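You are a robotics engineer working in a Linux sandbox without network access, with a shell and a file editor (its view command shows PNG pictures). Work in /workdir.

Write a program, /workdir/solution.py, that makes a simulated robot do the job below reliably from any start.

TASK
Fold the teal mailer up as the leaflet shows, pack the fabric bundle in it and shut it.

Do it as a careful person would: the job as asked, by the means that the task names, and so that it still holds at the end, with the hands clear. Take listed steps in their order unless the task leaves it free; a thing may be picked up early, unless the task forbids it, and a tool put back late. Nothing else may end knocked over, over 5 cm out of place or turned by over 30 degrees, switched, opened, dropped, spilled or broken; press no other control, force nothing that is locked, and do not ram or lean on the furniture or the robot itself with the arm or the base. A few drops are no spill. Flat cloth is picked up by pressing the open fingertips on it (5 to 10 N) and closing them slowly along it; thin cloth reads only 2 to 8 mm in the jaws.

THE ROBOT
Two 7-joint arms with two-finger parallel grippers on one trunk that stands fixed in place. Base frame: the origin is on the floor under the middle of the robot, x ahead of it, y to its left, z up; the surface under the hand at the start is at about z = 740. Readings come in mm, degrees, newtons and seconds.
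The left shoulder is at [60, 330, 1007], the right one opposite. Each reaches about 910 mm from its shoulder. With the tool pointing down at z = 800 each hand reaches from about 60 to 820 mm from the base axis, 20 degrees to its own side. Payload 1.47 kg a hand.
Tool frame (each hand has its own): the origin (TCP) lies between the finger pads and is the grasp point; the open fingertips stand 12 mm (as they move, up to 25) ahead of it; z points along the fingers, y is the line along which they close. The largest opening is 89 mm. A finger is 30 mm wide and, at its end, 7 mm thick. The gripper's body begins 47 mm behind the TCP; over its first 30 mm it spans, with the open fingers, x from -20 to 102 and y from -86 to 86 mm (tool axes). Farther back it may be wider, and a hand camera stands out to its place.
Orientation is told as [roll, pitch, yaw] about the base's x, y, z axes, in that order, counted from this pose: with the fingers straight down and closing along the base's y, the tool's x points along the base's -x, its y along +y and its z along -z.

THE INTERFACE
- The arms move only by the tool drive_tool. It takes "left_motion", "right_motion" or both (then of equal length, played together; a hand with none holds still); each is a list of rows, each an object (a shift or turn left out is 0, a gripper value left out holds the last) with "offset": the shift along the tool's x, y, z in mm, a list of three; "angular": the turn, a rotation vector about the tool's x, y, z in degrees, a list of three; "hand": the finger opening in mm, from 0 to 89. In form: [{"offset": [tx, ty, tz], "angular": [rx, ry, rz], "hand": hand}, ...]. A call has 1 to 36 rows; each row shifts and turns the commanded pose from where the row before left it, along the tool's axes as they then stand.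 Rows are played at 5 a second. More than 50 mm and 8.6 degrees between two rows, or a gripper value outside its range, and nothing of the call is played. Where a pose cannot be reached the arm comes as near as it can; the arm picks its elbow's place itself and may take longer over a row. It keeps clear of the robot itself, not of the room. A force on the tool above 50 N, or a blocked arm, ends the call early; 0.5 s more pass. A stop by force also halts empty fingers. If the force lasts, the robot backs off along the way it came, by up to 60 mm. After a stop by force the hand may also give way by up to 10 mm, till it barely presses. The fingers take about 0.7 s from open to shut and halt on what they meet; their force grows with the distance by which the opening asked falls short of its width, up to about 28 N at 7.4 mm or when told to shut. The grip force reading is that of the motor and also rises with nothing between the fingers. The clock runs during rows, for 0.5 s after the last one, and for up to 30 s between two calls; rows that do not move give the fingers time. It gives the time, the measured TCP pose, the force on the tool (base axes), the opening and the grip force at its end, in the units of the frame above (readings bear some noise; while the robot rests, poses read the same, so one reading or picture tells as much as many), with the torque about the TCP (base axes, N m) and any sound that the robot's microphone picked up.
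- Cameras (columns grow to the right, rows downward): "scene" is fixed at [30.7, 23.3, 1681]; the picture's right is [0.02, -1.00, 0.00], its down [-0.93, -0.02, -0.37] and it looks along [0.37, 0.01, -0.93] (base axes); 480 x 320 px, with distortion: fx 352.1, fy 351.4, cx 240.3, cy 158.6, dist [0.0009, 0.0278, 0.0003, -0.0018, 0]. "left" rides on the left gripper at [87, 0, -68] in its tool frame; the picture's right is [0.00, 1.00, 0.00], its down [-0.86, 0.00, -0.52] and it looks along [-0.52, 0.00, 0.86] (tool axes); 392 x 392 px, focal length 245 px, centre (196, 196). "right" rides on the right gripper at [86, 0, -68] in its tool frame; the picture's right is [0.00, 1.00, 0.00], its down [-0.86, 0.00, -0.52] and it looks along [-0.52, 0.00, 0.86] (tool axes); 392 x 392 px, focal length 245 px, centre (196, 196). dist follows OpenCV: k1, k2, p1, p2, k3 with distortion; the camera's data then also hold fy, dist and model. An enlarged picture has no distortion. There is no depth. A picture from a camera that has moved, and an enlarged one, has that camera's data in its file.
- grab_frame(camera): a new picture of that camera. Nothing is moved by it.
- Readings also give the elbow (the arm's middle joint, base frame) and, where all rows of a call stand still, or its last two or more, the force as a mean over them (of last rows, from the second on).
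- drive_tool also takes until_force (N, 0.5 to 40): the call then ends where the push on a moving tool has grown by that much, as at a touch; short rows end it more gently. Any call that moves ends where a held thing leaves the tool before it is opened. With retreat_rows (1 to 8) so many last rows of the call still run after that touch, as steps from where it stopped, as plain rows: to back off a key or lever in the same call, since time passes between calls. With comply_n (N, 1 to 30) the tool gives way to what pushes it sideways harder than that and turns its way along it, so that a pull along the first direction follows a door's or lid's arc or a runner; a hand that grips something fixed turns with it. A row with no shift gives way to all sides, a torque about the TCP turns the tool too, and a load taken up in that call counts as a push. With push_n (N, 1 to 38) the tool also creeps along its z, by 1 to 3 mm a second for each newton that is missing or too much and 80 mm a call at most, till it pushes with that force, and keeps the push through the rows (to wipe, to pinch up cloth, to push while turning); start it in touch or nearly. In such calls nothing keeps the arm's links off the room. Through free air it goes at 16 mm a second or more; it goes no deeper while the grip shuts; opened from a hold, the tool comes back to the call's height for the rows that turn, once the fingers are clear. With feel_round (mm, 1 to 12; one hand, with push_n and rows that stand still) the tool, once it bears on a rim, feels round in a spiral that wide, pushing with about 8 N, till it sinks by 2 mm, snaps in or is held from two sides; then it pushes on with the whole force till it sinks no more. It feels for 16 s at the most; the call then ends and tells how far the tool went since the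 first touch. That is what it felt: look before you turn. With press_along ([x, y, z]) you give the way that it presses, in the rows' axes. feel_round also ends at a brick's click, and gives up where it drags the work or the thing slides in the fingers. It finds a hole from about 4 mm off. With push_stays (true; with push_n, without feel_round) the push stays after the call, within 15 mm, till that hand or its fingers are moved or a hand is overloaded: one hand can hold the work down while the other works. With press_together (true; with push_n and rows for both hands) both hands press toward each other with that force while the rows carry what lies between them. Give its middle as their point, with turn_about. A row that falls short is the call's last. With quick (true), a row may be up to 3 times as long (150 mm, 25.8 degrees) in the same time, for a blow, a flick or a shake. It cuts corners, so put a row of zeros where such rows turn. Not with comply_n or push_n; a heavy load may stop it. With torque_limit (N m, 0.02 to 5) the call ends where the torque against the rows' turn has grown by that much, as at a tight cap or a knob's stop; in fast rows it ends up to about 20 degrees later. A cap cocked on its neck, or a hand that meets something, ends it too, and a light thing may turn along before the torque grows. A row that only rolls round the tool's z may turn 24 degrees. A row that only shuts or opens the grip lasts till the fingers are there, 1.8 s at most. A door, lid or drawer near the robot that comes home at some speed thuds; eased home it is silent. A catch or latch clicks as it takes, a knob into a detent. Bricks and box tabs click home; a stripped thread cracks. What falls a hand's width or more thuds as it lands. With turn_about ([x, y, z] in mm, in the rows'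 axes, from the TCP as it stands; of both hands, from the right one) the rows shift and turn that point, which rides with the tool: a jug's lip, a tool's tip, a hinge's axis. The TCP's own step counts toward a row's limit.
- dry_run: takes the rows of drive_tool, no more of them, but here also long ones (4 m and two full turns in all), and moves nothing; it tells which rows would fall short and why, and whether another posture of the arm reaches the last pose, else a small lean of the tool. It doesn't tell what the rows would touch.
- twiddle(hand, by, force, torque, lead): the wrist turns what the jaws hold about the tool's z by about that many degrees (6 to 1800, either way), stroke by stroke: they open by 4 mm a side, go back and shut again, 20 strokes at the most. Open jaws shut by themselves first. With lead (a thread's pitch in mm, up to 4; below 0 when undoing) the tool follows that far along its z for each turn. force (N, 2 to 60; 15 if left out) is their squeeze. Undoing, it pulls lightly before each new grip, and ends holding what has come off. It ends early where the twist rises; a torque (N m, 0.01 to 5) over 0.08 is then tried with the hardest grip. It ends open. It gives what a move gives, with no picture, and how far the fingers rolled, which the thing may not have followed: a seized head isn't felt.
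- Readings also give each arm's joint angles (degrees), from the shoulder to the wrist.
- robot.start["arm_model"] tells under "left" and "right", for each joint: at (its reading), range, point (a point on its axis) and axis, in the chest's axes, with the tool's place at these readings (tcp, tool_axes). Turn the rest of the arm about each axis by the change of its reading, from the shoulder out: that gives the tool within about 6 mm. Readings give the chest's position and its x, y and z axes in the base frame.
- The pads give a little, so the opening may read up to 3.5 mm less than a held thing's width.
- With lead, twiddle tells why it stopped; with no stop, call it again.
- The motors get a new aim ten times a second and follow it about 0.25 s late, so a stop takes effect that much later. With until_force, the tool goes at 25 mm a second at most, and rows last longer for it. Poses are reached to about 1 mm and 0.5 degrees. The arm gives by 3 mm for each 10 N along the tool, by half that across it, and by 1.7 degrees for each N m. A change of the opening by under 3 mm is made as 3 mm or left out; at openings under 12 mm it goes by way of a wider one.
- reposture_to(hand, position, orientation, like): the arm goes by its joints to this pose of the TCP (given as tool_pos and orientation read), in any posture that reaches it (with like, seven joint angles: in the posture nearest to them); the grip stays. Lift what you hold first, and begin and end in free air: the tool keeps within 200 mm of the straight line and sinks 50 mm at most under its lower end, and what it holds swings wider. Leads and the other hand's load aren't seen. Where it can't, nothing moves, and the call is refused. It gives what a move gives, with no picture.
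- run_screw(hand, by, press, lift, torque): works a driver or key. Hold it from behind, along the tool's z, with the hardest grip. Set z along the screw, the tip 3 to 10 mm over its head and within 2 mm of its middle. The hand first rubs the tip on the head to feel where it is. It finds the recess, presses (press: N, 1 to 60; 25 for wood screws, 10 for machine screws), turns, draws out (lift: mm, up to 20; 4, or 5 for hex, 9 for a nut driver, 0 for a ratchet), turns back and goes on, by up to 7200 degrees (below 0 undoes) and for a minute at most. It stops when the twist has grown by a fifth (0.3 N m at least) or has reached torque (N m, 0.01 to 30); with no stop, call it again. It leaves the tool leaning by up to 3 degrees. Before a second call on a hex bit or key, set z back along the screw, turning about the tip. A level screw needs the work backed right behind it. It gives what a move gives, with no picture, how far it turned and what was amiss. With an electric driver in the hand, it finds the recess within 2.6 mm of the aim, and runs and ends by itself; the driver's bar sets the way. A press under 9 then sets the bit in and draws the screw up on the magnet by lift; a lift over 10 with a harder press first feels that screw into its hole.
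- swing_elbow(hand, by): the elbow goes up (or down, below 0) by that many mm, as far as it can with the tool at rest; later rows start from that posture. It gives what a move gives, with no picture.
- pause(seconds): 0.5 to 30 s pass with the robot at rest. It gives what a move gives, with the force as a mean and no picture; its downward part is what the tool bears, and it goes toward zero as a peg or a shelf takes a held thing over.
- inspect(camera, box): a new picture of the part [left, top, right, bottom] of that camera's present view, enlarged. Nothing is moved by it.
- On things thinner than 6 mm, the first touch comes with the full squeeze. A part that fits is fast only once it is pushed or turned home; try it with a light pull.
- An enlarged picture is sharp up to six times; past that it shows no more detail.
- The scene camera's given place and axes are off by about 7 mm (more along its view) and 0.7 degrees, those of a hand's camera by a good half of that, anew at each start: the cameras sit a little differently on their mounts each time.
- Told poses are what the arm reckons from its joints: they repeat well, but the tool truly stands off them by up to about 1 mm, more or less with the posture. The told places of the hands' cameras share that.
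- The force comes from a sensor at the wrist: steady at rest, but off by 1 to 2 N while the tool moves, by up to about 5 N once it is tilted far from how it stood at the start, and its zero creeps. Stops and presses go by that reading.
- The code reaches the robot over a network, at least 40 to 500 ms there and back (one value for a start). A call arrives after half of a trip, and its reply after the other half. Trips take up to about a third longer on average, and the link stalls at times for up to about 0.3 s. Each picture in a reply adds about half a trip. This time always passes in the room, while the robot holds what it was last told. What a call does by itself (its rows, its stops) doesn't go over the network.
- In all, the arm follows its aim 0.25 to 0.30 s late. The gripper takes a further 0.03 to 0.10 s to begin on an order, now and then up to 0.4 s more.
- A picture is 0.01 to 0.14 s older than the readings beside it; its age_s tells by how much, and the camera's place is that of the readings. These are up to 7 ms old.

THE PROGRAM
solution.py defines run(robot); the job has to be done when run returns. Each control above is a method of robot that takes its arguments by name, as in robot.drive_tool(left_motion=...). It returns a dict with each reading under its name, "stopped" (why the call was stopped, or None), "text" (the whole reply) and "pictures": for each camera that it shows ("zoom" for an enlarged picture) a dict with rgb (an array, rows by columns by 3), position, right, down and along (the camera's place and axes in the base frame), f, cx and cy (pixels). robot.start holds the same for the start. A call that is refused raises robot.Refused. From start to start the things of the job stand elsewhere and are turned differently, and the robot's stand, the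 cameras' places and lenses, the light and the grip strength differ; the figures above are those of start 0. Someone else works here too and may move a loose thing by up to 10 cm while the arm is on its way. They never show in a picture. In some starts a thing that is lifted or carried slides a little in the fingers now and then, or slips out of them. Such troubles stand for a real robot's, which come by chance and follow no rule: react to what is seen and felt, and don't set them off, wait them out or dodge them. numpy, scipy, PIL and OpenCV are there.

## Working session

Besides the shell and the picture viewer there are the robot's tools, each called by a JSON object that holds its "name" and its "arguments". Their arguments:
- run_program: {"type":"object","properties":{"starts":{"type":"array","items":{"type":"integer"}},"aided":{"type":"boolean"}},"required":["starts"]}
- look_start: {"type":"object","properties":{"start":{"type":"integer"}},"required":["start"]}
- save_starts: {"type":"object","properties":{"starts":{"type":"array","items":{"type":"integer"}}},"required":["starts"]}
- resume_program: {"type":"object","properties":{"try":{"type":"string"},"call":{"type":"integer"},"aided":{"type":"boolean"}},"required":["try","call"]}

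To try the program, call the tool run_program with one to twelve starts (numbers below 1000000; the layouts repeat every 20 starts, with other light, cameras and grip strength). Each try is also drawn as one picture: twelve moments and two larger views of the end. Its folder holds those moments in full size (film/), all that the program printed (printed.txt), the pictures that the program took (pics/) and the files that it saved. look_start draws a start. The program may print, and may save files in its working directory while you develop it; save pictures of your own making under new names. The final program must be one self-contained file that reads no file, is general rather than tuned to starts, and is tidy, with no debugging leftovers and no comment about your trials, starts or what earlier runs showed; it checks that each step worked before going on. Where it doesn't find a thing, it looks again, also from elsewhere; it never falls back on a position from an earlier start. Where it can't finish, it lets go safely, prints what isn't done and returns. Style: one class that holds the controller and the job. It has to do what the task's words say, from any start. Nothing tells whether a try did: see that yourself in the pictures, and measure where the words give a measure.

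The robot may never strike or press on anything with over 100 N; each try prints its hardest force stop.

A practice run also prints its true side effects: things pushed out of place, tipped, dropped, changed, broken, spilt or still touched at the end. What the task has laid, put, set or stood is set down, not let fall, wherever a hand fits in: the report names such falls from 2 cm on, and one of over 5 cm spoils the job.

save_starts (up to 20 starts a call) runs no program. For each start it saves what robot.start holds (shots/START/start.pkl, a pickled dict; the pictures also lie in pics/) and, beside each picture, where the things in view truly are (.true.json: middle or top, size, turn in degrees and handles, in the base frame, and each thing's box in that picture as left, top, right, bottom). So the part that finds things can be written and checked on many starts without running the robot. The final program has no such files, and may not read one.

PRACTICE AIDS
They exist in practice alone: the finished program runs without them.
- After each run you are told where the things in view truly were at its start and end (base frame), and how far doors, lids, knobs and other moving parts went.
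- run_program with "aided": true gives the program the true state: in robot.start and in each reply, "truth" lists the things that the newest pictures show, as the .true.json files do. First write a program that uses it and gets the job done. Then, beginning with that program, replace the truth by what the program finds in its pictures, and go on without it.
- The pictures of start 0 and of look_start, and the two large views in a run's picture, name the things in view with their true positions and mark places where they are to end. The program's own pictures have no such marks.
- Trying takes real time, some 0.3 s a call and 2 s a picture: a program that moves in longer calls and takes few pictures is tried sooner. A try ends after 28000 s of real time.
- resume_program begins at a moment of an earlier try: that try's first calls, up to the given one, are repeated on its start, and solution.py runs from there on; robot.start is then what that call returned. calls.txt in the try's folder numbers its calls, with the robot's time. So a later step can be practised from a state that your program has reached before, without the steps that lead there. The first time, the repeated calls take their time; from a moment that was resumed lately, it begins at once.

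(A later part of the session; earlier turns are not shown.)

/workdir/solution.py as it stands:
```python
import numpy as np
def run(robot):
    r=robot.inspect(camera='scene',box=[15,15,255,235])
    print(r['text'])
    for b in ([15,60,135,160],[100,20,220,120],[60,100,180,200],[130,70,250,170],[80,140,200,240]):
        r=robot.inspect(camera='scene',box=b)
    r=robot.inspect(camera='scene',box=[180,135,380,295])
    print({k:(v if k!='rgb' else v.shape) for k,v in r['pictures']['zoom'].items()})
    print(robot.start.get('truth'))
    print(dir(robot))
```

View /workdir/runs/002_start1/film.png

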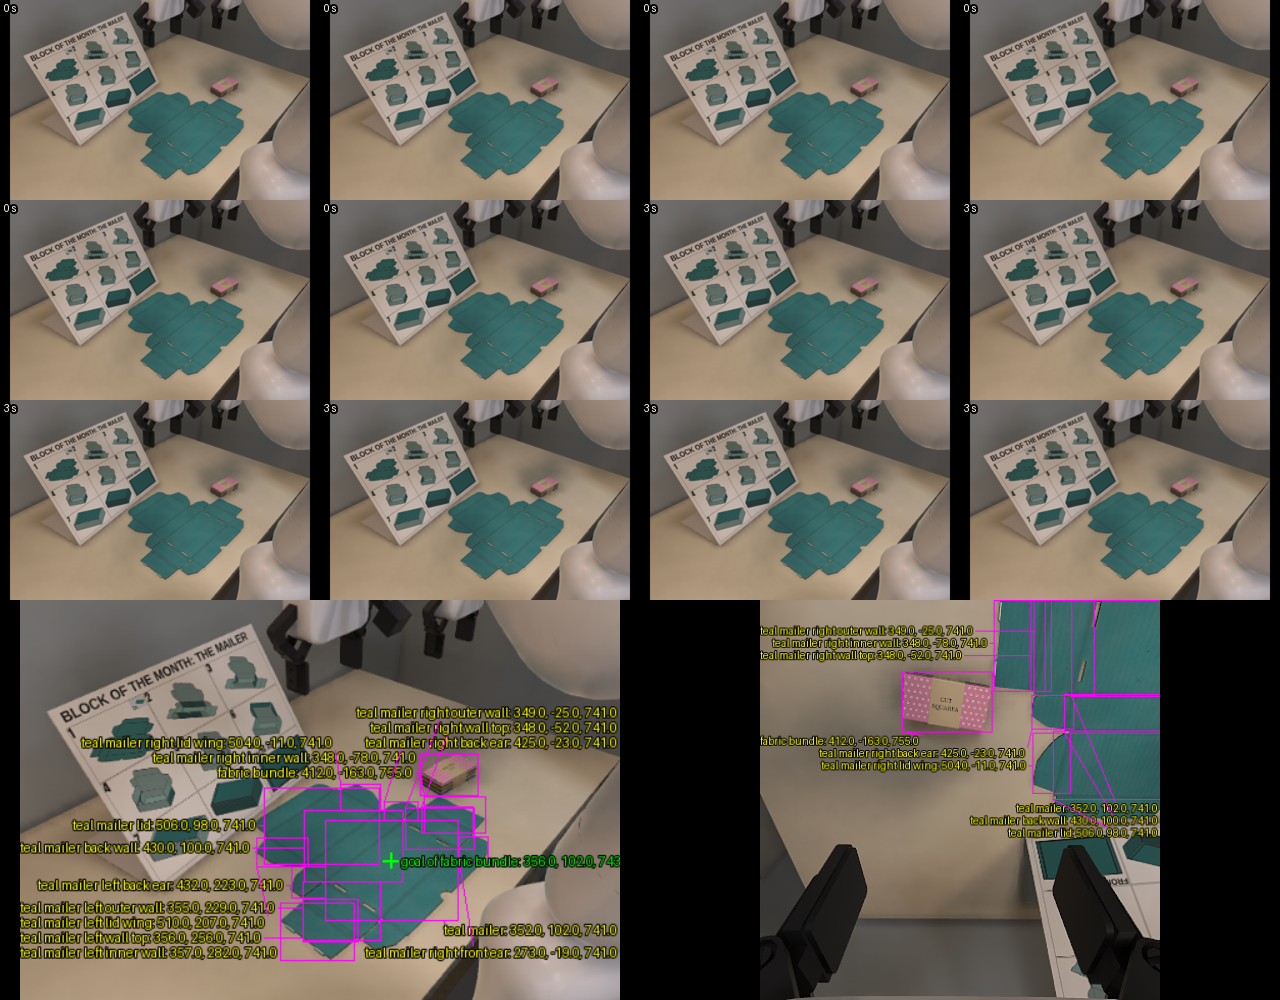

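```bash
cd /workdir; python3 -c "
import cv2,numpy as np
ims=[cv2.imread(f'runs/002_start1/pics/00{i}_zoom.png') for i in range(1,8)]
print([i.shape for i in ims])
ims=[cv2.resize(i,None,fx=2,fy=2,interpolation=cv2.INTER_CUBIC) for i in ims]
H=max(i.shape[0] for i in ims);W=max(i.shape[1] for i in ims)
ims=[cv2.copyMakeBorder(i,0,H-i.shape[0],0,W-i.shape[1],0) for i in ims]
cv2.imwrite('a.png',np.vstack([np.hstack(ims[1:3]),np.hstack(ims[3:5])]))
cv2.imwrite('b.png',np.vstack([np.hstack([ims[0],ims[5]]),np.hstack([ims[6],ims[6]*0])]))
"
```

```text
[(320, 480, 3), (320, 480, 3), (320, 480, 3), (320, 480, 3), (320, 480, 3), (320, 480, 3), (320, 480, 3)]
```

View /workdir/a.png

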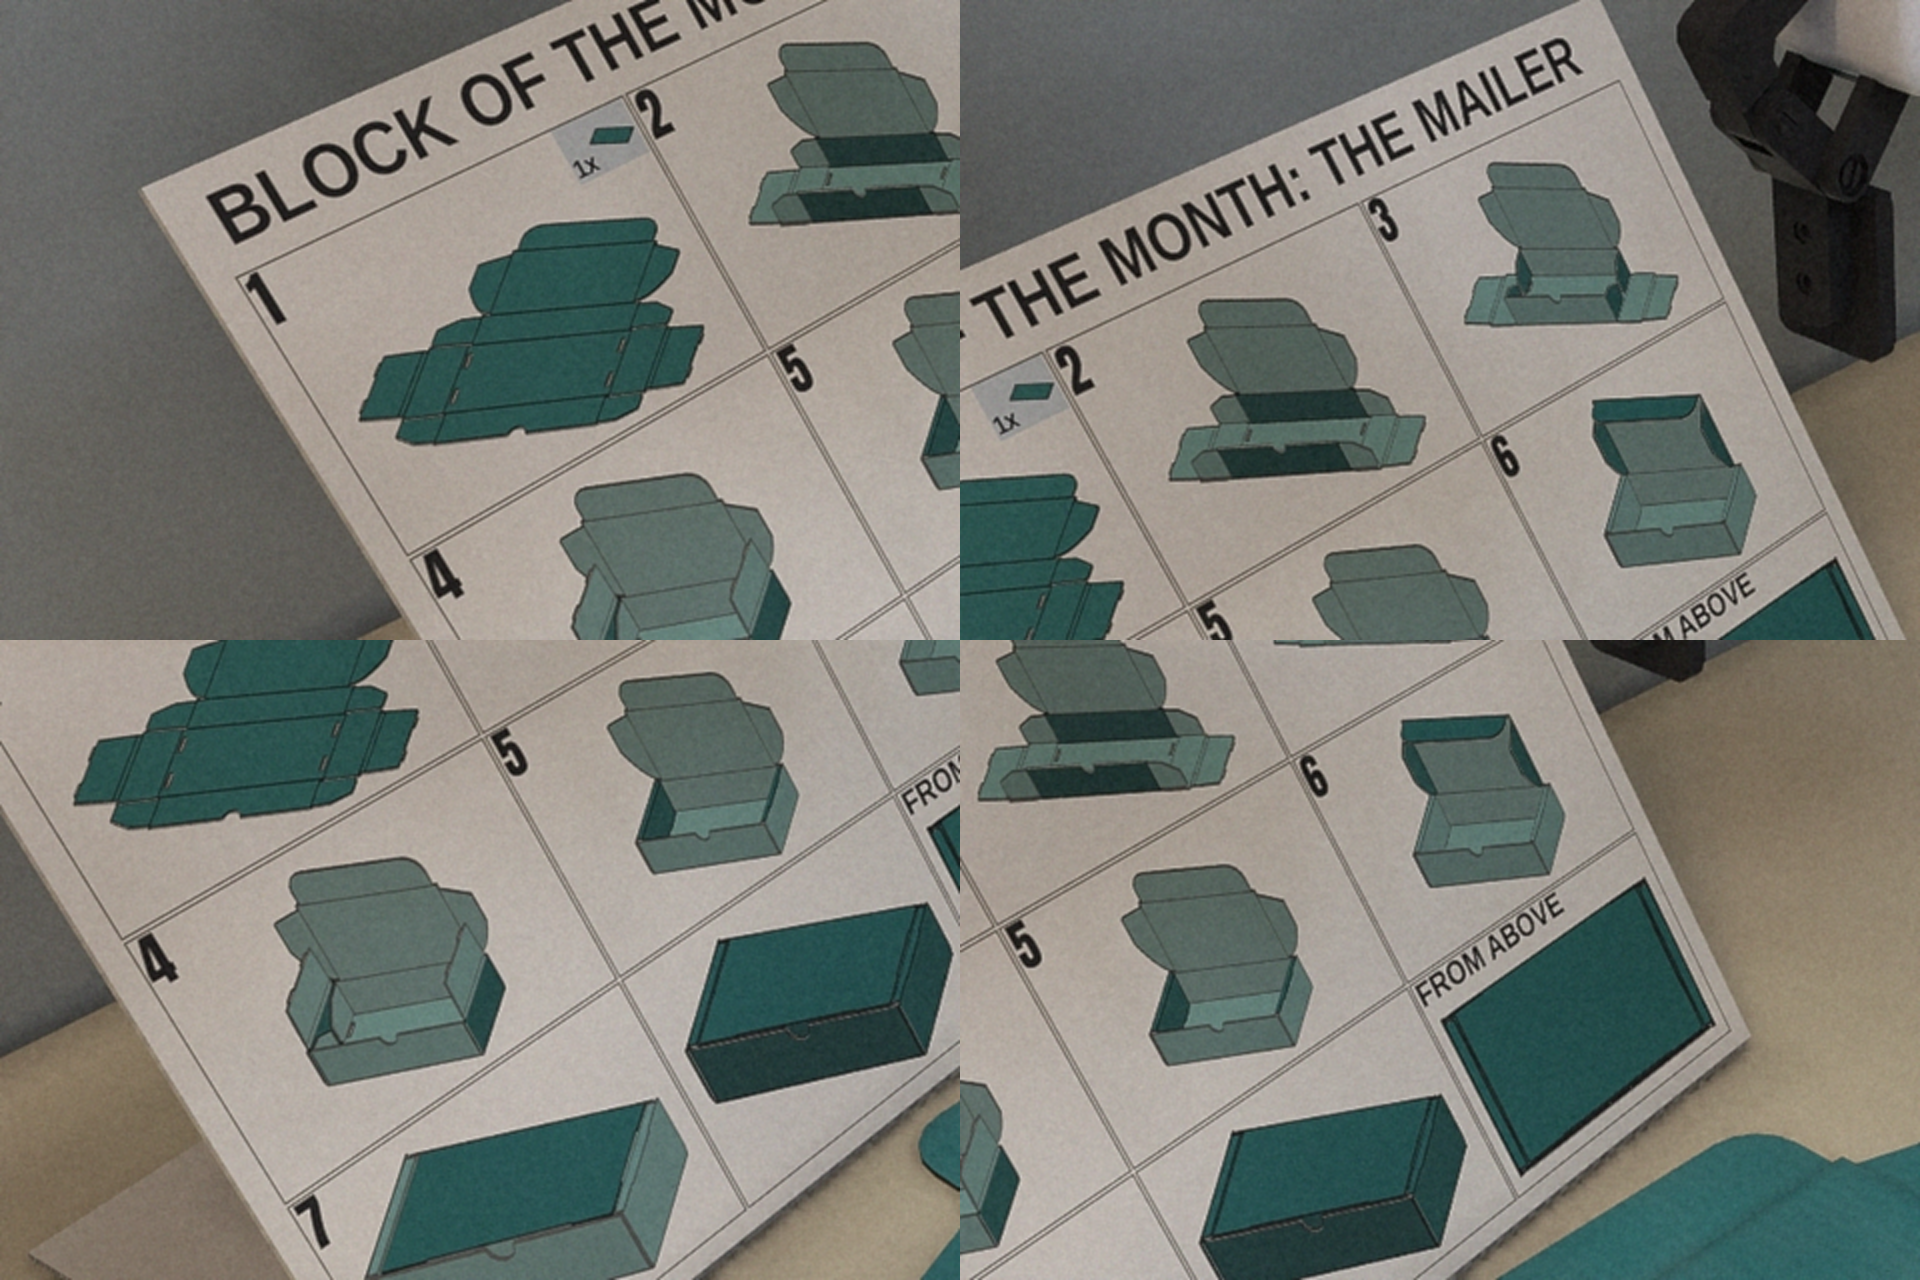

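View /workdir/b.png

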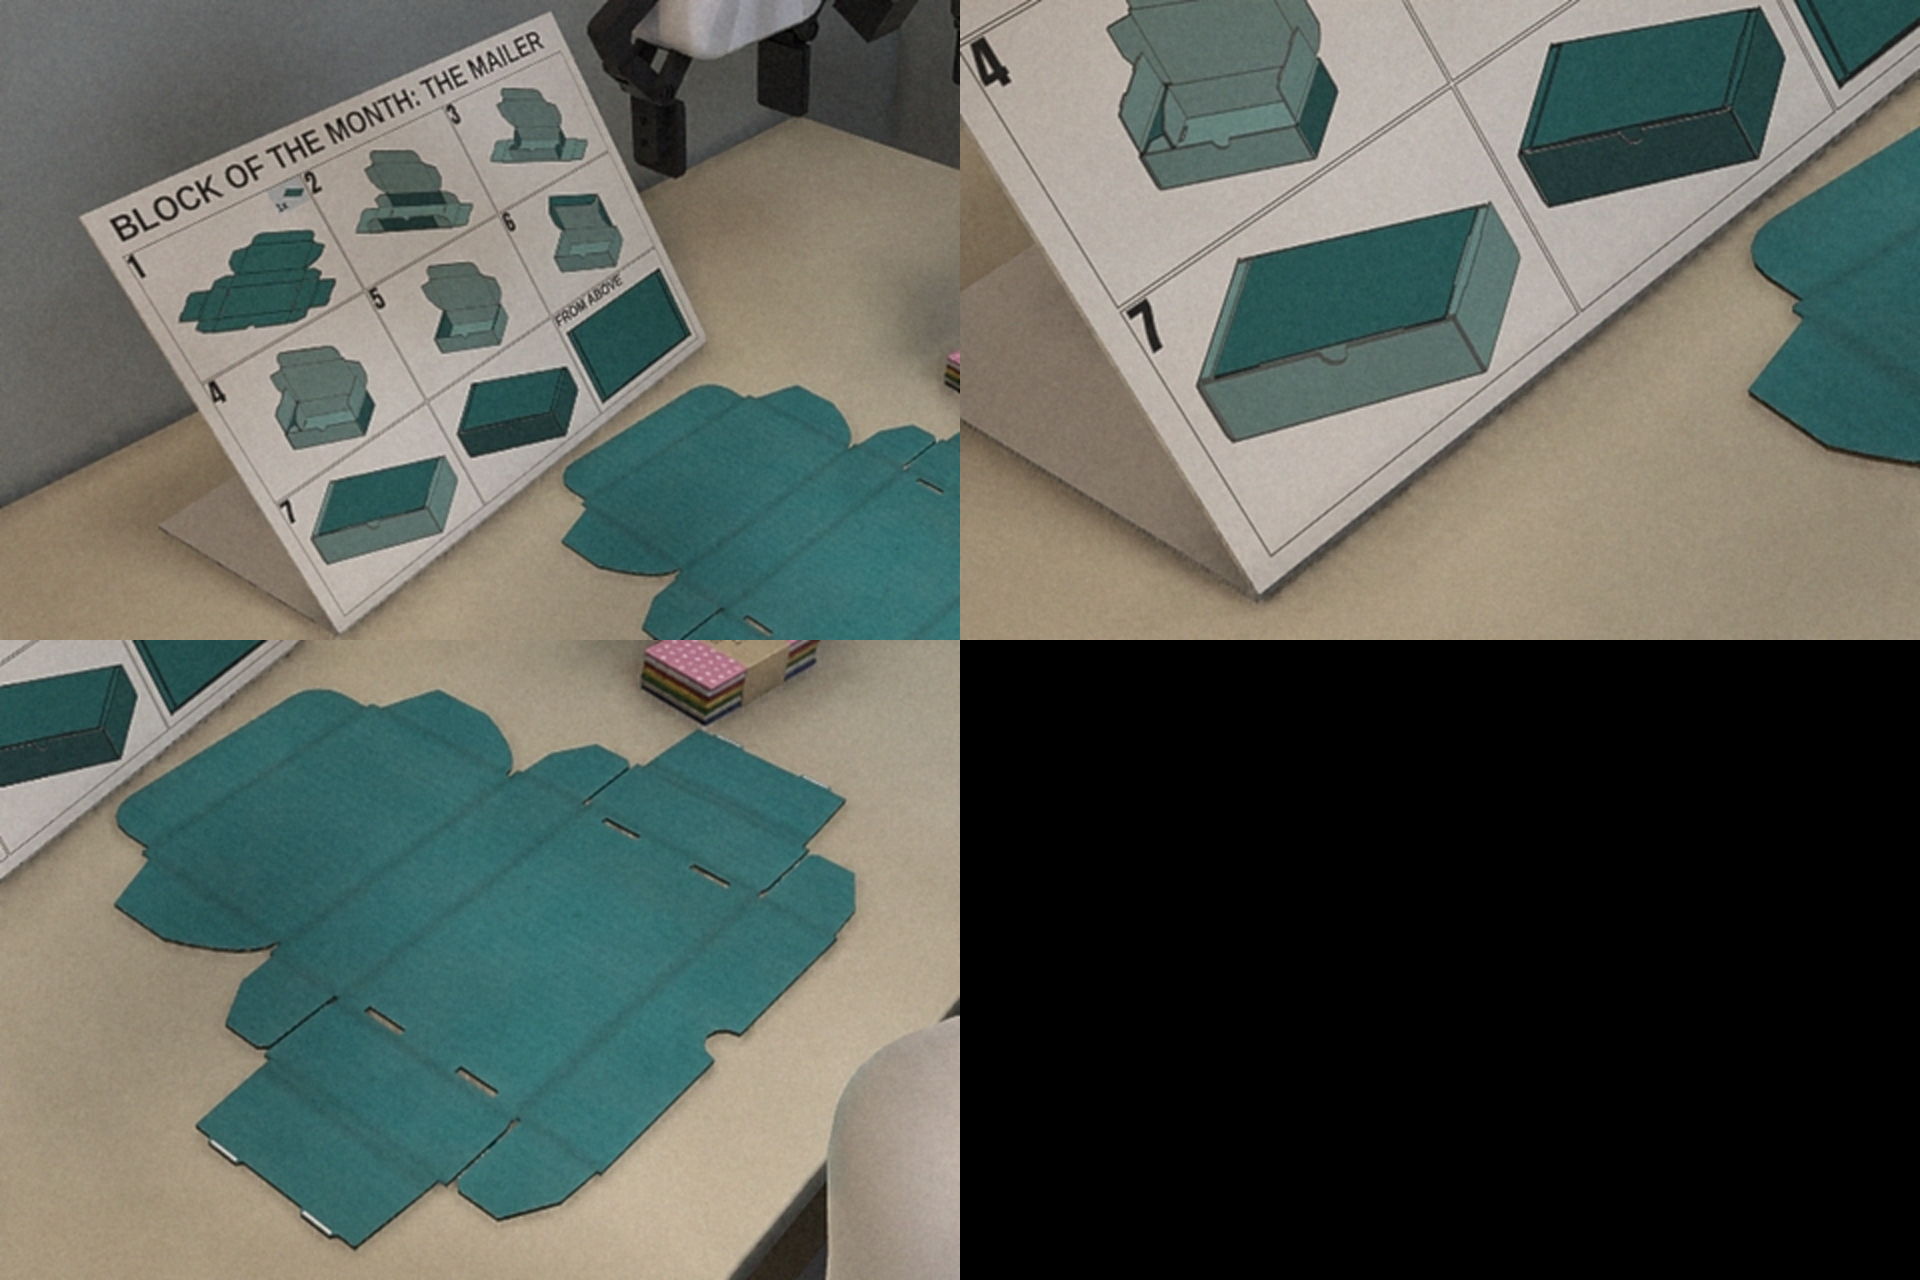

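```bash
mkdir -p /workdir/dev; cd /workdir; cat > dev/lib.py <<'E'
import numpy as np, cv2, pickle
from scipy.spatial.transform import Rotation as Rot, Slerp
np.set_printoptions(precision=1,suppress=True,linewidth=200)
R0=np.diag([-1.,1.,-1.])
A=lambda *a: np.array(a,float)
def rpy(r,p,y): return Rot.from_euler('xyz',[r,p,y],degrees=True).as_matrix()@R0
def to_rpy(R): return Rot.from_matrix(R@R0).as_euler('xyz',degrees=True)
def rot(ax,deg): 
    ax=np.asarray(ax,float); return Rot.from_rotvec(ax/np.linalg.norm(ax)*np.radians(deg)).as_matrix()
class Dev:
    def __init__(s,robot):
        s.r=robot; s.last=dict(robot.start); s.n=0
        s.cmd={}
        for h in ('left','right'): s.sync(h)
        s.T={}
        s.note(robot.start)
    def note(s,r):
        for t in r.get('truth') or []: s.T[t['name'].replace('teal mailer ','')]=t
        for k,v in r.items(): s.last[k]=v
    def pose(s,h): return np.array(s.last[h+'_tool_pos'],float), rpy(*s.last[h+'_orientation'])
    def sync(s,h): s.cmd[h]=s.pose(h)
    def force(s,h): return np.array(s.last[h+'_force'])
    def plan(s,h,way,step=40,ang=8):
        p,R=s.cmd[h]; out=[]
        for w in way:
            q,Q=w[0],w[1]; g=w[2] if len(w)>2 else None
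            n=w[3] if len(w)>3 else None
            q=p if q is None else np.array(q,float); Q=R if Q is None else Q
            rv=Rot.from_matrix(R.T@Q).as_rotvec()
            k=max(1,int(np.ceil(max(np.linalg.norm(q-p)/step,np.degrees(np.linalg.norm(rv))/ang))),n or 1)
            for i in range(1,k+1):
                out.append((p+(q-p)*i/k,R@Rot.from_rotvec(rv*i/k).as_matrix(),g))
            p,R=q,Q
        return out
    def rows(s,h,pl):
        p,R=s.cmd[h]; out=[]
        for q,Q,g in pl:
            d={'offset':(R.T@(q-p)).tolist(),'angular':np.degrees(Rot.from_matrix(R.T@Q).as_rotvec()).tolist()}
            if g is not None: d['hand']=float(g)
            out.append(d); p,R=q,Q
        return out
    def go(s,left=None,right=None,step=40,ang=8,show=False,**kw):
        pl={h:s.plan(h,w,step,ang) for h,w in (('left',left),('right',right)) if w}
        n=max(len(v) for v in pl.values())
        for h in pl: pl[h]+= [pl[h][-1]]*(n-len(pl[h]))
        for i in range(0,n,36):
            a={h+'_motion':s.rows(h,pl[h][i:i+36]) for h in pl}
            r=s.r.drive_tool(**a,**kw); s.note(r); s.n+=1
            if show: print(r['text'])
            for h in pl: s.cmd[h]=pl[h][i:i+36][-1][:2]
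            if r['stopped'] or kw.get('push_n') or kw.get('comply_n'):
                if r['stopped']: print('STOP',r['stopped'])
                for h in pl: s.sync(h)
                if r['stopped']: break
        return r
    def look(s,cam='scene'):
        r=s.r.grab_frame(camera=cam); s.note(r); return r['pictures'][cam]
    def zoom(s,cam,box):
        r=s.r.inspect(camera=cam,box=[int(b) for b in box]); s.note(r); return r['pictures']['zoom']
    def zoom_at(s,P,half,cam='scene'):
        c=s.r.start['pictures'][cam] if 'pictures' in s.r.start and cam in s.r.start['pictures'] else s.cam0
        d=np.array(P,float)-c['position']; z=d@c['along']
        u=c['cx']+c['f']*(d@c['right'])/z; v=c['cy']+c['f']*(d@c['down'])/z
        w=half*c['f']/z
        return s.zoom(cam,[max(0,u-1.5*w),max(0,v-w),min(480,u+1.5*w),min(320,v+w)])
    def angles(s):
        ab=lambda n:''.join(w[0] for w in n.split()).upper()
        return ' '.join(f"{ab(n)}={t['now']:.0f}" for n,t in sorted(s.T.items()) if 'now' in t and abs(t['now'])>0.4)
    def st(s,tag=''):
        m=s.T.get('teal mailer',{})
        print(tag,'t',s.last['t'],*[f"{h[0].upper()} {A(*s.last[h+'_tool_pos'])} F{s.force(h)} g{s.last[h+'_opening']}" for h in ('left','right')],'|',m.get('centre'),m.get('yaw'),m.get('tilt'),s.angles())
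E
cat > dev/e1.py <<'E'
def run(robot):
    d=Dev(robot)
    m=d.T['teal mailer']; c=A(*m['centre'])
    print(d.T.keys())
    tilt=rpy(0,31.1,0)
    # camera looks straight down
    for i,(dx,dy) in enumerate([(0,0),(130,0)]):
        cam=c+A(dx+10,dy,300)
        p=cam-tilt@A(87,0,-68)
        r=d.go(left=[(p,tilt)],right=[(A(400,-300,950),rpy(0,0,0))],show=(i==0))
        print(r.keys(), list(r['pictures']))
        pic=d.look('left')
        pics=[pic]
        for b in ([0,0,200,200],[192,0,392,200],[0,140,200,340],[192,140,392,340]):
            pics.append(d.zoom('left',b))
        pickle.dump((pics,d.T),open(f'top{i}.pkl','wb'))
    # gripper shape
    d.go(left=[(A(450,250,950),rpy(0,0,0))])
    for g in (89,45,20,0):
        d.go(left=[(None,None,g,4)])
        d.zoom_at(A(450,250,985),70)
    for g in (89,30,0):
        d.go(left=[(A(500,300,900),rpy(0,0,0),g,4)])
        r=d.go(left=[(A(500,330,770),None)])
        r=d.go(left=[(A(500,330,735),None)],until_force=3,step=5)
        d.st(f'touch {g}')
        print(r['text'])
        r=d.go(left=[(None,None,None,3)]); d.st('rest')
        r=d.go(left=[(d.cmd['left'][0]+A(0,0,20),None)]); d.st('up20')
E
cat > mk.sh <<'E'
#!/bin/bash
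cd /workdir; cat dev/lib.py "$@" > solution.py; python3 -m py_compile solution.py
E
chmod +x mk.sh; ./mk.sh dev/e1.py
```

```text
(no output)
```

{"name": "run_program", "arguments": {"starts": [1], "aided": true}}

```text
start 1: the program ran to its end; ended at 40 s after 36 calls; force stops 0; side effects: none; picture: runs/003_start1/film.png
truly, at the start (base frame, mm): teal mailer middle [352.0, 102.0, 741.0], turned -91.0 degrees; fabric bundle middle [412.0, -163.0, 755.0], turned 81.0 degrees; teal mailer inside top [356.0, 102.0, 743.0], turned -91.0 degrees; teal mailer right inner wall middle [348.0, -78.0, 741.0], turned to 0.0 degrees (shut 90.0, open 0.0); teal mailer right back ear middle [425.0, -23.0, 741.0], turned to 0.0 degrees (shut 90.0, open 0.0); teal mailer right wall top middle [348.0, -52.0, 741.0], turned to 0.0 degrees (shut 90.0, open 0.0); teal mailer right lid wing middle [504.0, -11.0, 741.0], turned to 0.0 degrees (shut 90.0, open 0.0); teal mailer right outer wall middle [349.0, -25.0, 741.0], turned to 0.0 degrees (shut 90.0, open 0.0); teal mailer left back ear middle [432.0, 223.0, 741.0], turned to 0.0 degrees (shut 90.0, open 0.0); teal mailer right front ear middle [273.0, -19.0, 741.0], turned to -0.0 degrees (shut 90.0, open 0.0); teal mailer back wall middle [430.0, 100.0, 741.0], turned to -0.0 degrees (shut 90.0, open 0.0); teal mailer left outer wall middle [355.0, 229.0, 741.0], turned to 0.0 degrees (shut 90.0, open 0.0); teal mailer left lid wing middle [510.0, 207.0, 741.0], turned to 0.0 degrees (shut 90.0, open 0.0); teal mailer left wall top middle [356.0, 256.0, 741.0], turned to 0.0 degrees (shut 90.0, open 0.0); teal mailer lid middle [506.0, 98.0, 741.0], turned to -0.0 degrees (shut 90.0, open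 0.0); teal mailer left inner wall middle [357.0, 282.0, 741.0], turned to 0.0 degrees (shut 90.0, open 0.0)
truly, at the end (base frame, mm): teal mailer middle [352.0, 102.0, 741.0], turned -91.0 degrees; fabric bundle middle [412.0, -163.0, 755.0], turned 81.0 degrees; teal mailer inside top [356.0, 102.0, 743.0], turned -91.0 degrees; teal mailer left lid wing middle [510.0, 207.0, 741.0], turned to 0.0 degrees (shut 90.0, open 0.0); teal mailer left back ear middle [432.0, 223.0, 741.0], turned to 0.0 degrees (shut 90.0, open 0.0); teal mailer left inner wall middle [357.0, 282.0, 741.0], turned to 0.0 degrees (shut 90.0, open 0.0); teal mailer left wall top middle [356.0, 256.0, 741.0], turned to 0.0 degrees (shut 90.0, open 0.0); teal mailer left outer wall middle [355.0, 229.0, 741.0], turned to 0.0 degrees (shut 90.0, open 0.0); leaflet middle [703.0, 189.0, 873.0], turned -83.0 degrees; teal mailer lid middle [506.0, 98.0, 741.0], turned to -0.0 degrees (shut 90.0, open 0.0); teal mailer back wall middle [430.0, 100.0, 741.0], turned to -0.0 degrees (shut 90.0, open 0.0); teal mailer tuck flap middle [578.0, 96.0, 741.0], turned to -0.0 degrees (shut 90.0, open 0.0); teal mailer left front ear middle [279.0, 227.0, 741.0], turned to -0.0 degrees (shut 90.0, open 0.0); teal mailer right inner wall middle [348.0, -78.0, 741.0], turned to 0.0 degrees (shut 90.0, open 0.0); teal mailer right wall top middle [348.0, -52.0, 741.0], turned to 0.0 degrees (shut 90.0, open 0.0); teal mailer right back ear middle [425.0, -23.0, 741.0], turned to 0.0 degrees (shut 90.0, open 0.0)
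truly, parts that move: teal mailer right inner wall turns from 90 (shut) to 0 (open) degrees: 0 at the start, 0 to 0 on the way, 0 at the end; teal mailer right back ear turns from 90 (shut) to 0 (open) degrees: 0 at the start, 0 to 0 on the way, 0 at the end; teal mailer right wall top turns from 90 (shut) to 0 (open) degrees: 0 at the start, 0 to 0 on the way, 0 at the end; teal mailer right lid wing turns from 90 (shut) to 0 (open) degrees: 0 at the start, 0 to 0 on the way, 0 at the end; teal mailer right outer wall turns from 90 (shut) to 0 (open) degrees: 0 at the start, 0 to 0 on the way, 0 at the end; teal mailer left back ear turns from 90 (shut) to 0 (open) degrees: 0 at the start, 0 to 0 on the way, 0 at the end; teal mailer right front ear turns from 90 (shut) to 0 (open) degrees: -0 at the start, -0 to -0 on the way, -0 at the end; teal mailer back wall turns from 90 (shut) to 0 (open) degrees: -0 at the start, -0 to -0 on the way, -0 at the end
 [352.0, 102.0, 741.0] -91.0 0 
up20 t 23.6 L [499.9 299.8 920.8] F[ 0.  -0.1  0.3] g88.7 R [ 399.9 -300.   949.6] F[ 0.2 -0.3  0.1] g88.7 | [352.0, 102.0, 741.0] -91.0 0 
touch 30 t 29.0 L [499.4 300.2 899.9] F[ 0.1  0.2 -0.2] g29.5 R [ 399.9 -299.9  949.6] F[ 0.1 -0.1  0.5] g88.7 | [352.0, 102.0, 741.0] -91.0 0 
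t: 29.0
left_tool_pos: [499.4, 300.2, 899.9]
left_orientation: [-0.2, 0.3, 0.0]
left_force: [0.1, 0.2, -0.2]
left_torque: [-0.03, 0.01, -0.01]
left_opening: 29.5
left_finger_force: 0.2
left_joint angles: [28.4, -0.6, -24.6, 129.2, -0.1, 51.6, -176.1]
left_elbow: [110.1, 328.0, 1300.9]
right_tool_pos: [399.9, -299.9, 949.6]
right_orientation: [0.0, 0.0, 0.0]
right_force: [0.1, -0.1, 0.5]
right_torque: [0.02, 0.03, 0.01]
right_opening: 88.7
right_finger_force: 0.0
right_joint angles: [64.4, -40.4, -51.0, 141.4, -32.4, 70.0, -146.8]
right_elbow: [26.0, -496.1, 1252.0]
left joints allow a turn about the tool's z of: [0.0, -350.0]
chest position: [0.0, -0.0, 1006.8]
chest axes: [[1.0, 0.0, 0.0], [0.0, 1.0, 0.0], [0.0, 0.0, 1.0]]
rest t 30.4 L [499.4 300.  900. ] F[ 0.   0.2 -0.3] g29.5 R [ 399.9 -299.9  949.7] F[-0.1 -0.3  0.3] g88.7 | [352.0, 102.0, 741.0] -91.0 0 
up20 t 31.4 L [499.5 300.2 919.8] F[-0.5  0.1 -0.3] g29.5 R [ 399.8 -299.9  949.7] F[-0.3 -0.3  0. ] g88.7 | [352.0, 102.0, 741.0] -91.0 0 
touch 0 t 37.0 L [498.6 299.9 899.4] F[-0.2  0.  -0.1] g0.0 R [ 399.8 -300.1  949.6] F[-0.1 -0.4  0.3] g88.7 | [352.0, 102.0, 741.0] -91.0 0 
t: 37.0
left_tool_pos: [498.6, 299.9, 899.4]
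left_orientation: [-0.5, 0.5, -0.1]
left_force: [-0.2, 0.0, -0.1]
left_torque: [0.0, -0.02, 0.0]
left_opening: 0.0
left_finger_force: 22.7
left_joint angles: [74.8, -1.4, -70.9, 129.2, -1.0, 51.8, -175.5]
left_elbow: [111.1, 333.0, 1299.9]
right_tool_pos: [399.8, -300.1, 949.6]
right_orientation: [0.1, 0.0, 0.0]
right_force: [-0.1, -0.4, 0.3]
right_torque: [0.04, 0.0, -0.01]
right_opening: 88.7
right_finger_force: 0.0
right_joint angles: [64.4, -40.4, -51.0, 141.4, -32.4, 70.0, -146.8]
right_elbow: [26.0, -496.1, 1252.0]
left joints allow a turn about the tool's z of: [40.0, -350.0]
chest position: [-0.1, -0.1, 1006.8]
chest axes: [[1.0, 0.0, 0.0001], [0.0, 1.0, 0.0001], [-0.0001, -0.0001, 1.0]]
rest t 38.4 L [499.1 299.8 899.7] F[ 0.   0.2 -0.1] g0.0 R [ 399.9 -300.   949.6] F[ 0.1 -0.4  0.1] g88.7 | [352.0, 102.0, 741.0] -91.0 0 
up20 t 39.4 L [499.2 300.4 920.1] F[ 0.2 -0.1  0.2] g0.0 R [ 399.8 -300.   949.7] F[-0.2 -0.4  0.2] g88.7 | [352.0, 102.0, 741.0] -91.0 0
```

```bash
cd /workdir; d=$(ls -d runs/* | tail -1); ls $d $d/pics | head -80; cat $d/printed.txt | cut -c1-250 | head -120
```

```text
runs/003_start1:
calls.txt
film
film.png
pics
printed.txt
solution.py
top0.pkl
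top1.pkl

runs/003_start1/pics:
000_left.json
000_left.png
000_right.json
000_right.png
000_scene.json
000_scene.png
002_left.json
002_left.png
003_zoom.json
003_zoom.png
004_zoom.json
004_zoom.png
005_zoom.json
005_zoom.png
006_zoom.json
006_zoom.png
009_left.json
009_left.png
010_zoom.json
010_zoom.png
011_zoom.json
011_zoom.png
012_zoom.json
012_zoom.png
013_zoom.json
013_zoom.png
017_zoom.json
017_zoom.png
019_zoom.json
019_zoom.png
021_zoom.json
021_zoom.png
024_zoom.json
024_zoom.png
dict_keys(['teal mailer', 'fabric bundle', 'inside', 'right inner wall', 'right back ear', 'right wall top', 'right lid wing', 'right outer wall', 'left back ear', 'right front ear', 'back wall', 'left outer wall', 'left lid wing', 'left wall top', '
t: 1.8
left_tool_pos: [401.9, 101.9, 938.0]
left_orientation: [-0.1, 31.0, -0.2]
left_force: [-0.2, -0.1, -0.2]
left_torque: [-0.03, 0.0, 0.01]
left_opening: 88.7
left_finger_force: 0.0
left_joint angles: [38.9, 13.3, -14.2, 105.5, 15.4, 90.6, -159.8]
left_elbow: [158.9, 267.1, 1280.0]
right_tool_pos: [399.2, -300.3, 949.7]
right_orientation: [0.2, -0.1, 0.1]
right_force: [-0.1, -0.2, 0.1]
right_torque: [0.03, -0.01, -0.01]
right_opening: 88.7
right_finger_force: 0.1
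right_joint angles: [64.2, -40.7, -51.0, 141.5, -32.5, 70.1, -146.8]
right_elbow: [24.0, -497.2, 1251.1]
left joints allow a turn about the tool's z of: [10.0, -360.0]
right joints allow a turn about the tool's z of: [360.0, -60.0]
chest position: [0.1, -0.0, 1006.8]
chest axes: [[1.0, -0.0001, -0.0001], [0.0001, 1.0, 0.0], [0.0001, 0.0, 1.0]]
dict_keys(['stopped', 'text', 't', 'left_tool_pos', 'left_orientation', 'left_force', 'left_torque', 'left_opening', 'left_finger_force', 'left_joint angles', 'left_elbow', 'right_tool_pos', 'right_orientation', 'right_force', 'right_torque', 'right_
dict_keys(['stopped', 'text', 't', 'left_tool_pos', 'left_orientation', 'left_force', 'left_torque', 'left_opening', 'left_finger_force', 'left_joint angles', 'left_elbow', 'right_tool_pos', 'right_orientation', 'right_force', 'right_torque', 'right_
touch 89 t 21.3 L [499.5 299.8 900. ] F[ 0.1  0.1 -0.2] g88.7 R [ 399.9 -299.9  949.7] F[ 0.2 -0.2 -0.1] g88.7 | [352.0, 102.0, 741.0] -91.0 0 
t: 21.3
left_tool_pos: [499.5, 299.8, 900.0]
left_orientation: [-0.1, 0.1, -0.1]
left_force: [0.1, 0.1, -0.2]
left_torque: [-0.04, 0.02, -0.01]
left_opening: 88.7
left_finger_force: 0.1
left_joint angles: [30.4, -0.7, -26.5, 129.3, -0.3, 51.5, -175.9]
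left_elbow: [108.9, 328.0, 1300.9]
left hand out of reach, approached as far as the arm can: row 1 (row 1: joint 7 at its end (1 is at the shoulder); short by 5.0 mm and 0.0 degrees)
right_tool_pos: [399.9, -299.9, 949.7]
right_orientation: [0.0, 0.0, 0.0]
right_force: [0.2, -0.2, -0.1]
right_torque: [0.03, 0.02, 0.01]
right_opening: 88.7
right_finger_force: 0.0
right_joint angles: [64.4, -40.4, -51.0, 141.4, -32.4, 70.0, -146.8]
right_elbow: [26.0, -496.1, 1252.0]
left joints allow a turn about the tool's z of: [0.0, -350.0]
chest position: [0.0, -0.0, 1006.8]
chest axes: [[1.0, 0.0, 0.0], [0.0, 1.0, 0.0], [0.0, 0.0, 1.0]]
rest t 22.6 L [499.5 299.8 900. ] F[ 0.   0.1 -0.1] g88.7 R [ 399.9 -299.9  949.7] F[ 0.4 -0.2  0. ] g88.7 | [352.0, 102.0, 741.0] -91.0 0 
up20 t 23.6 L [499.9 299.8 920.8] F[ 0.  -0.1  0.3] g88.7 R [ 399.9 -300.   949.6] F[ 0.2 -0.3  0.1] g88.7 | [352.0, 102.0, 741.0] -91.0 0 
touch 30 t 29.0 L [499.4 300.2 899.9] F[ 0.1  0.2 -0.2] g29.5 R [ 399.9 -299.9  949.6] F[ 0.1 -0.1  0.5] g88.7 | [352.0, 102.0, 741.0] -91.0 0 
t: 29.0
left_tool_pos: [499.4, 300.2, 899.9]
left_orientation: [-0.2, 0.3, 0.0]
left_force: [0.1, 0.2, -0.2]
left_torque: [-0.03, 0.01, -0.01]
left_opening: 29.5
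left_finger_force: 0.2
left_joint angles: [28.4, -0.6, -24.6, 129.2, -0.1, 51.6, -176.1]
left_elbow: [110.1, 328.0, 1300.9]
right_tool_pos: [399.9, -299.9, 949.6]
right_orientation: [0.0, 0.0, 0.0]
right_force: [0.1, -0.1, 0.5]
right_torque: [0.02, 0.03, 0.01]
right_opening: 88.7
right_finger_force: 0.0
right_joint angles: [64.4, -40.4, -51.0, 141.4, -32.4, 70.0, -146.8]
right_elbow: [26.0, -496.1, 1252.0]
left joints allow a turn about the tool's z of: [0.0, -350.0]
chest position: [0.0, -0.0, 1006.8]
chest axes: [[1.0, 0.0, 0.0], [0.0, 1.0, 0.0], [0.0, 0.0, 1.0]]
rest t 30.4 L [499.4 300.  900. ] F[ 0.   0.2 -0.3] g29.5 R [ 399.9 -299.9  949.7] F[-0.1 -0.3  0.3] g88.7 | [352.0, 102.0, 741.0] -91.0 0 
up20 t 31.4 L [499.5 300.2 919.8] F[-0.5  0.1 -0.3] g29.5 R [ 399.8 -299.9  949.7] F[-0.3 -0.3  0. ] g88.7 | [352.0, 102.0, 741.0] -91.0 0 
touch 0 t 37.0 L [498.6 299.9 899.4] F[-0.2  0.  -0.1] g0.0 R [ 399.8 -300.1  949.6] F[-0.1 -0.4  0.3] g88.7 | [352.0, 102.0, 741.0] -91.0 0 
t: 37.0
left_tool_pos: [498.6, 299.9, 899.4]
left_orientation: [-0.5, 0.5, -0.1]
left_force: [-0.2, 0.0, -0.1]
left_torque: [0.0, -0.02, 0.0]
left_opening: 0.0
left_finger_force: 22.7
left_joint angles: [74.8, -1.4, -70.9, 129.2, -1.0, 51.8, -175.5]
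left_elbow: [111.1, 333.0, 1299.9]
right_tool_pos: [399.8, -300.1, 949.6]
right_orientation: [0.1, 0.0, 0.0]
right_force: [-0.1, -0.4, 0.3]
right_torque: [0.04, 0.0, -0.01]
right_opening: 88.7
right_finger_force: 0.0
right_joint angles: [64.4, -40.4, -51.0, 141.4, -32.4, 70.0, -146.8]
right_elbow: [26.0, -496.1, 1252.0]
left joints allow a turn about the tool's z of: [40.0, -350.0]
chest position: [-0.1, -0.1, 1006.8]
chest axes: [[1.0, 0.0, 0.0001], [0.0, 1.0, 0.0001], [-0.0001, -0.0001, 1.0]]
rest t 38.4 L [499.1 299.8 899.7] F[ 0.   0.2 -0.1] g0.0 R [ 399.9 -300.   949.6] F[ 0.1 -0.4  0.1] g88.7 | [352.0, 102.0, 741.0] -91.0 0 
up20 t 39.4 L [499.2 300.4 920.1] F[ 0.2 -0.1  0.2] g0.0 R [ 399.8 -300.   949.7] F[-0.2 -0.4  0.2] g88.7 | [352.0, 102.0, 741.0] -91.0 0 
```

```bash
cd /workdir; cat > dev/rect.py <<'E'
import pickle,numpy as np,cv2,json
# fit mailer pose from all truth numbers
pics0,T=pickle.load(open('runs/003_start1/top0.pkl','rb'))
pics1,T=pickle.load(open('runs/003_start1/top1.pkl','rb'))
c=np.array([352.3,102,743]);a=np.radians(-1.5)
U=np.array([np.cos(a),np.sin(a),0]);V=np.array([-np.sin(a),np.cos(a),0])
S=3.5
us=np.arange(260,-120,-1/S);vs=np.arange(230,-230,-1/S)
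P=c+us[:,None,None]*U+vs[None,:,None]*V
out=np.zeros(P.shape[:2]+(3,),np.uint8)
for p in [pics0[0]]+pics1[1:]+pics0[1:]:
    d=P-p['position'];z=d@p['along']
    x=(p['cx']+p['f']*(d@p['right'])/z-.5).astype(np.float32);y=(p['cy']+p['f']*(d@p['down'])/z-.5).astype(np.float32)
    im=cv2.remap(p['rgb'],x,y,cv2.INTER_CUBIC)
    h,w=p['rgb'].shape[:2]
    m=(x>1)&(x<w-2)&(y>1)&(y<h-2)&(im.astype(int).sum(2)>110)
    out[m]=im[m]
out=np.clip(out*1.4,0,255).astype(np.uint8)
for u in range(-100,261,20):
    y=int((260-u)*S);cv2.line(out,(0,y),(12,y),(255,0,0),1);cv2.putText(out,str(u),(14,y+4),0,.4,(255,0,0),1)
    for v in range(-220,221,20): cv2.circle(out,(int((230-v)*S),y),1,(255,255,0),-1)
for v in range(-220,221,20):
    x=int((230-v)*S);cv2.putText(out,str(v),(x-12,12),0,.4,(255,0,0),1)
cv2.imwrite('a.png',out[:,:,::-1])
ims=[cv2.imread(f'runs/003_start1/pics/0{i}_zoom.png') for i in (17,19,21,24)]
cv2.imwrite('b.png',np.clip(np.vstack([np.hstack(ims[:2]),np.hstack(ims[2:])])*1.6,0,255))
# average truth geometry
from collections import defaultdict
G=defaultdict(list)
for i in range(20):
    T={}
    for cam in ['scene','left','right']:
        for t in json.load(open(f'shots/{i}/pics/000_{cam}.true.json'))['things']: T[t['name']]=t
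    if 'teal mailer' not in T: continue
    m=T['teal mailer'];a=np.radians(m['yaw']+90)
    R=np.array([[np.cos(a),np.sin(a),0],[-np.sin(a),np.cos(a),0],[0,0,1]])
    for n,t in T.items():
        if 'pivot' in t:
            G[n].append(np.r_[R@(np.array(t['pivot'])-m['centre']),R@(np.array(t['centre'])-m['centre']),R@(np.array(t.get('handles',[m['centre']])[0])-m['centre'])])
        if 'top' in t: G[n].append(R@(np.array(t['top'])-m['centre']))
np.set_printoptions(precision=1,suppress=True,linewidth=200)
for n in sorted(G): print(n,len(G[n]),np.mean(G[n],0))
E
python3 dev/rect.py
```

```text
teal mailer back wall 18 [54.  -0.2  0.  77.6 -0.2  0.   0.   0.   0. ]
teal mailer front wall 8 [-54.2  -0.    0.  -77.4   0.1   0.    0.    0.    0. ]
teal mailer inside 20 [4. 0. 2.]
teal mailer left back ear 19 [ 78.3  99.7   0.   76.6 122.9   0.   72.5 141.8   0. ]
teal mailer left front ear 11 [-77.9  99.9   0.  -76.  123.4   0.  -72.  141.7   0. ]
teal mailer left inner wall 16 [  0.4 156.9   0.    0.4 180.1   0.    0.4 195.3   0. ]
teal mailer left lid wing 20 [152.   91.6   0.  155.2 108.3   0.  167.2 121.6   0. ]
teal mailer left outer wall 20 [  0.3 103.2   0.    0.4 127.    0.    0.    0.    0. ]
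teal mailer left wall top 19 [  0.3 150.2   0.    0.4 153.9   0.    0.    0.    0. ]
teal mailer lid 17 [100.9  -0.3   0.  153.5  -0.4   0.    0.    0.    0. ]
teal mailer right back ear 18 [  78.  -100.     0.    75.9 -123.3    0.    71.8 -142.1    0. ]
teal mailer right front ear 8 [ -78.5  -99.6    0.   -76.4 -123.2    0.   -72.5 -141.8    0. ]
teal mailer right inner wall 17 [  -0.2 -157.2    0.    -0.2 -180.2    0.    -0.2 -195.4    0. ]
teal mailer right lid wing 17 [ 151.5  -92.4    0.   154.8 -109.1    0.   166.6 -122.5    0. ]
teal mailer right outer wall 16 [  -0.3 -103.3    0.    -0.4 -127.1    0.     0.     0.     0. ]
teal mailer right wall top 16 [  -0.2 -150.2    0.    -0.2 -154.     0.     0.     0.     0. ]
teal mailer tuck flap 15 [205.7  -0.6   0.  225.8  -0.8   0.  237.8  -0.6   0. ][ WARN:0@4.089] global loadsave.cpp:1063 imwrite_ Unsupported depth image for selected encoder is fallbacked to CV_8U.
```

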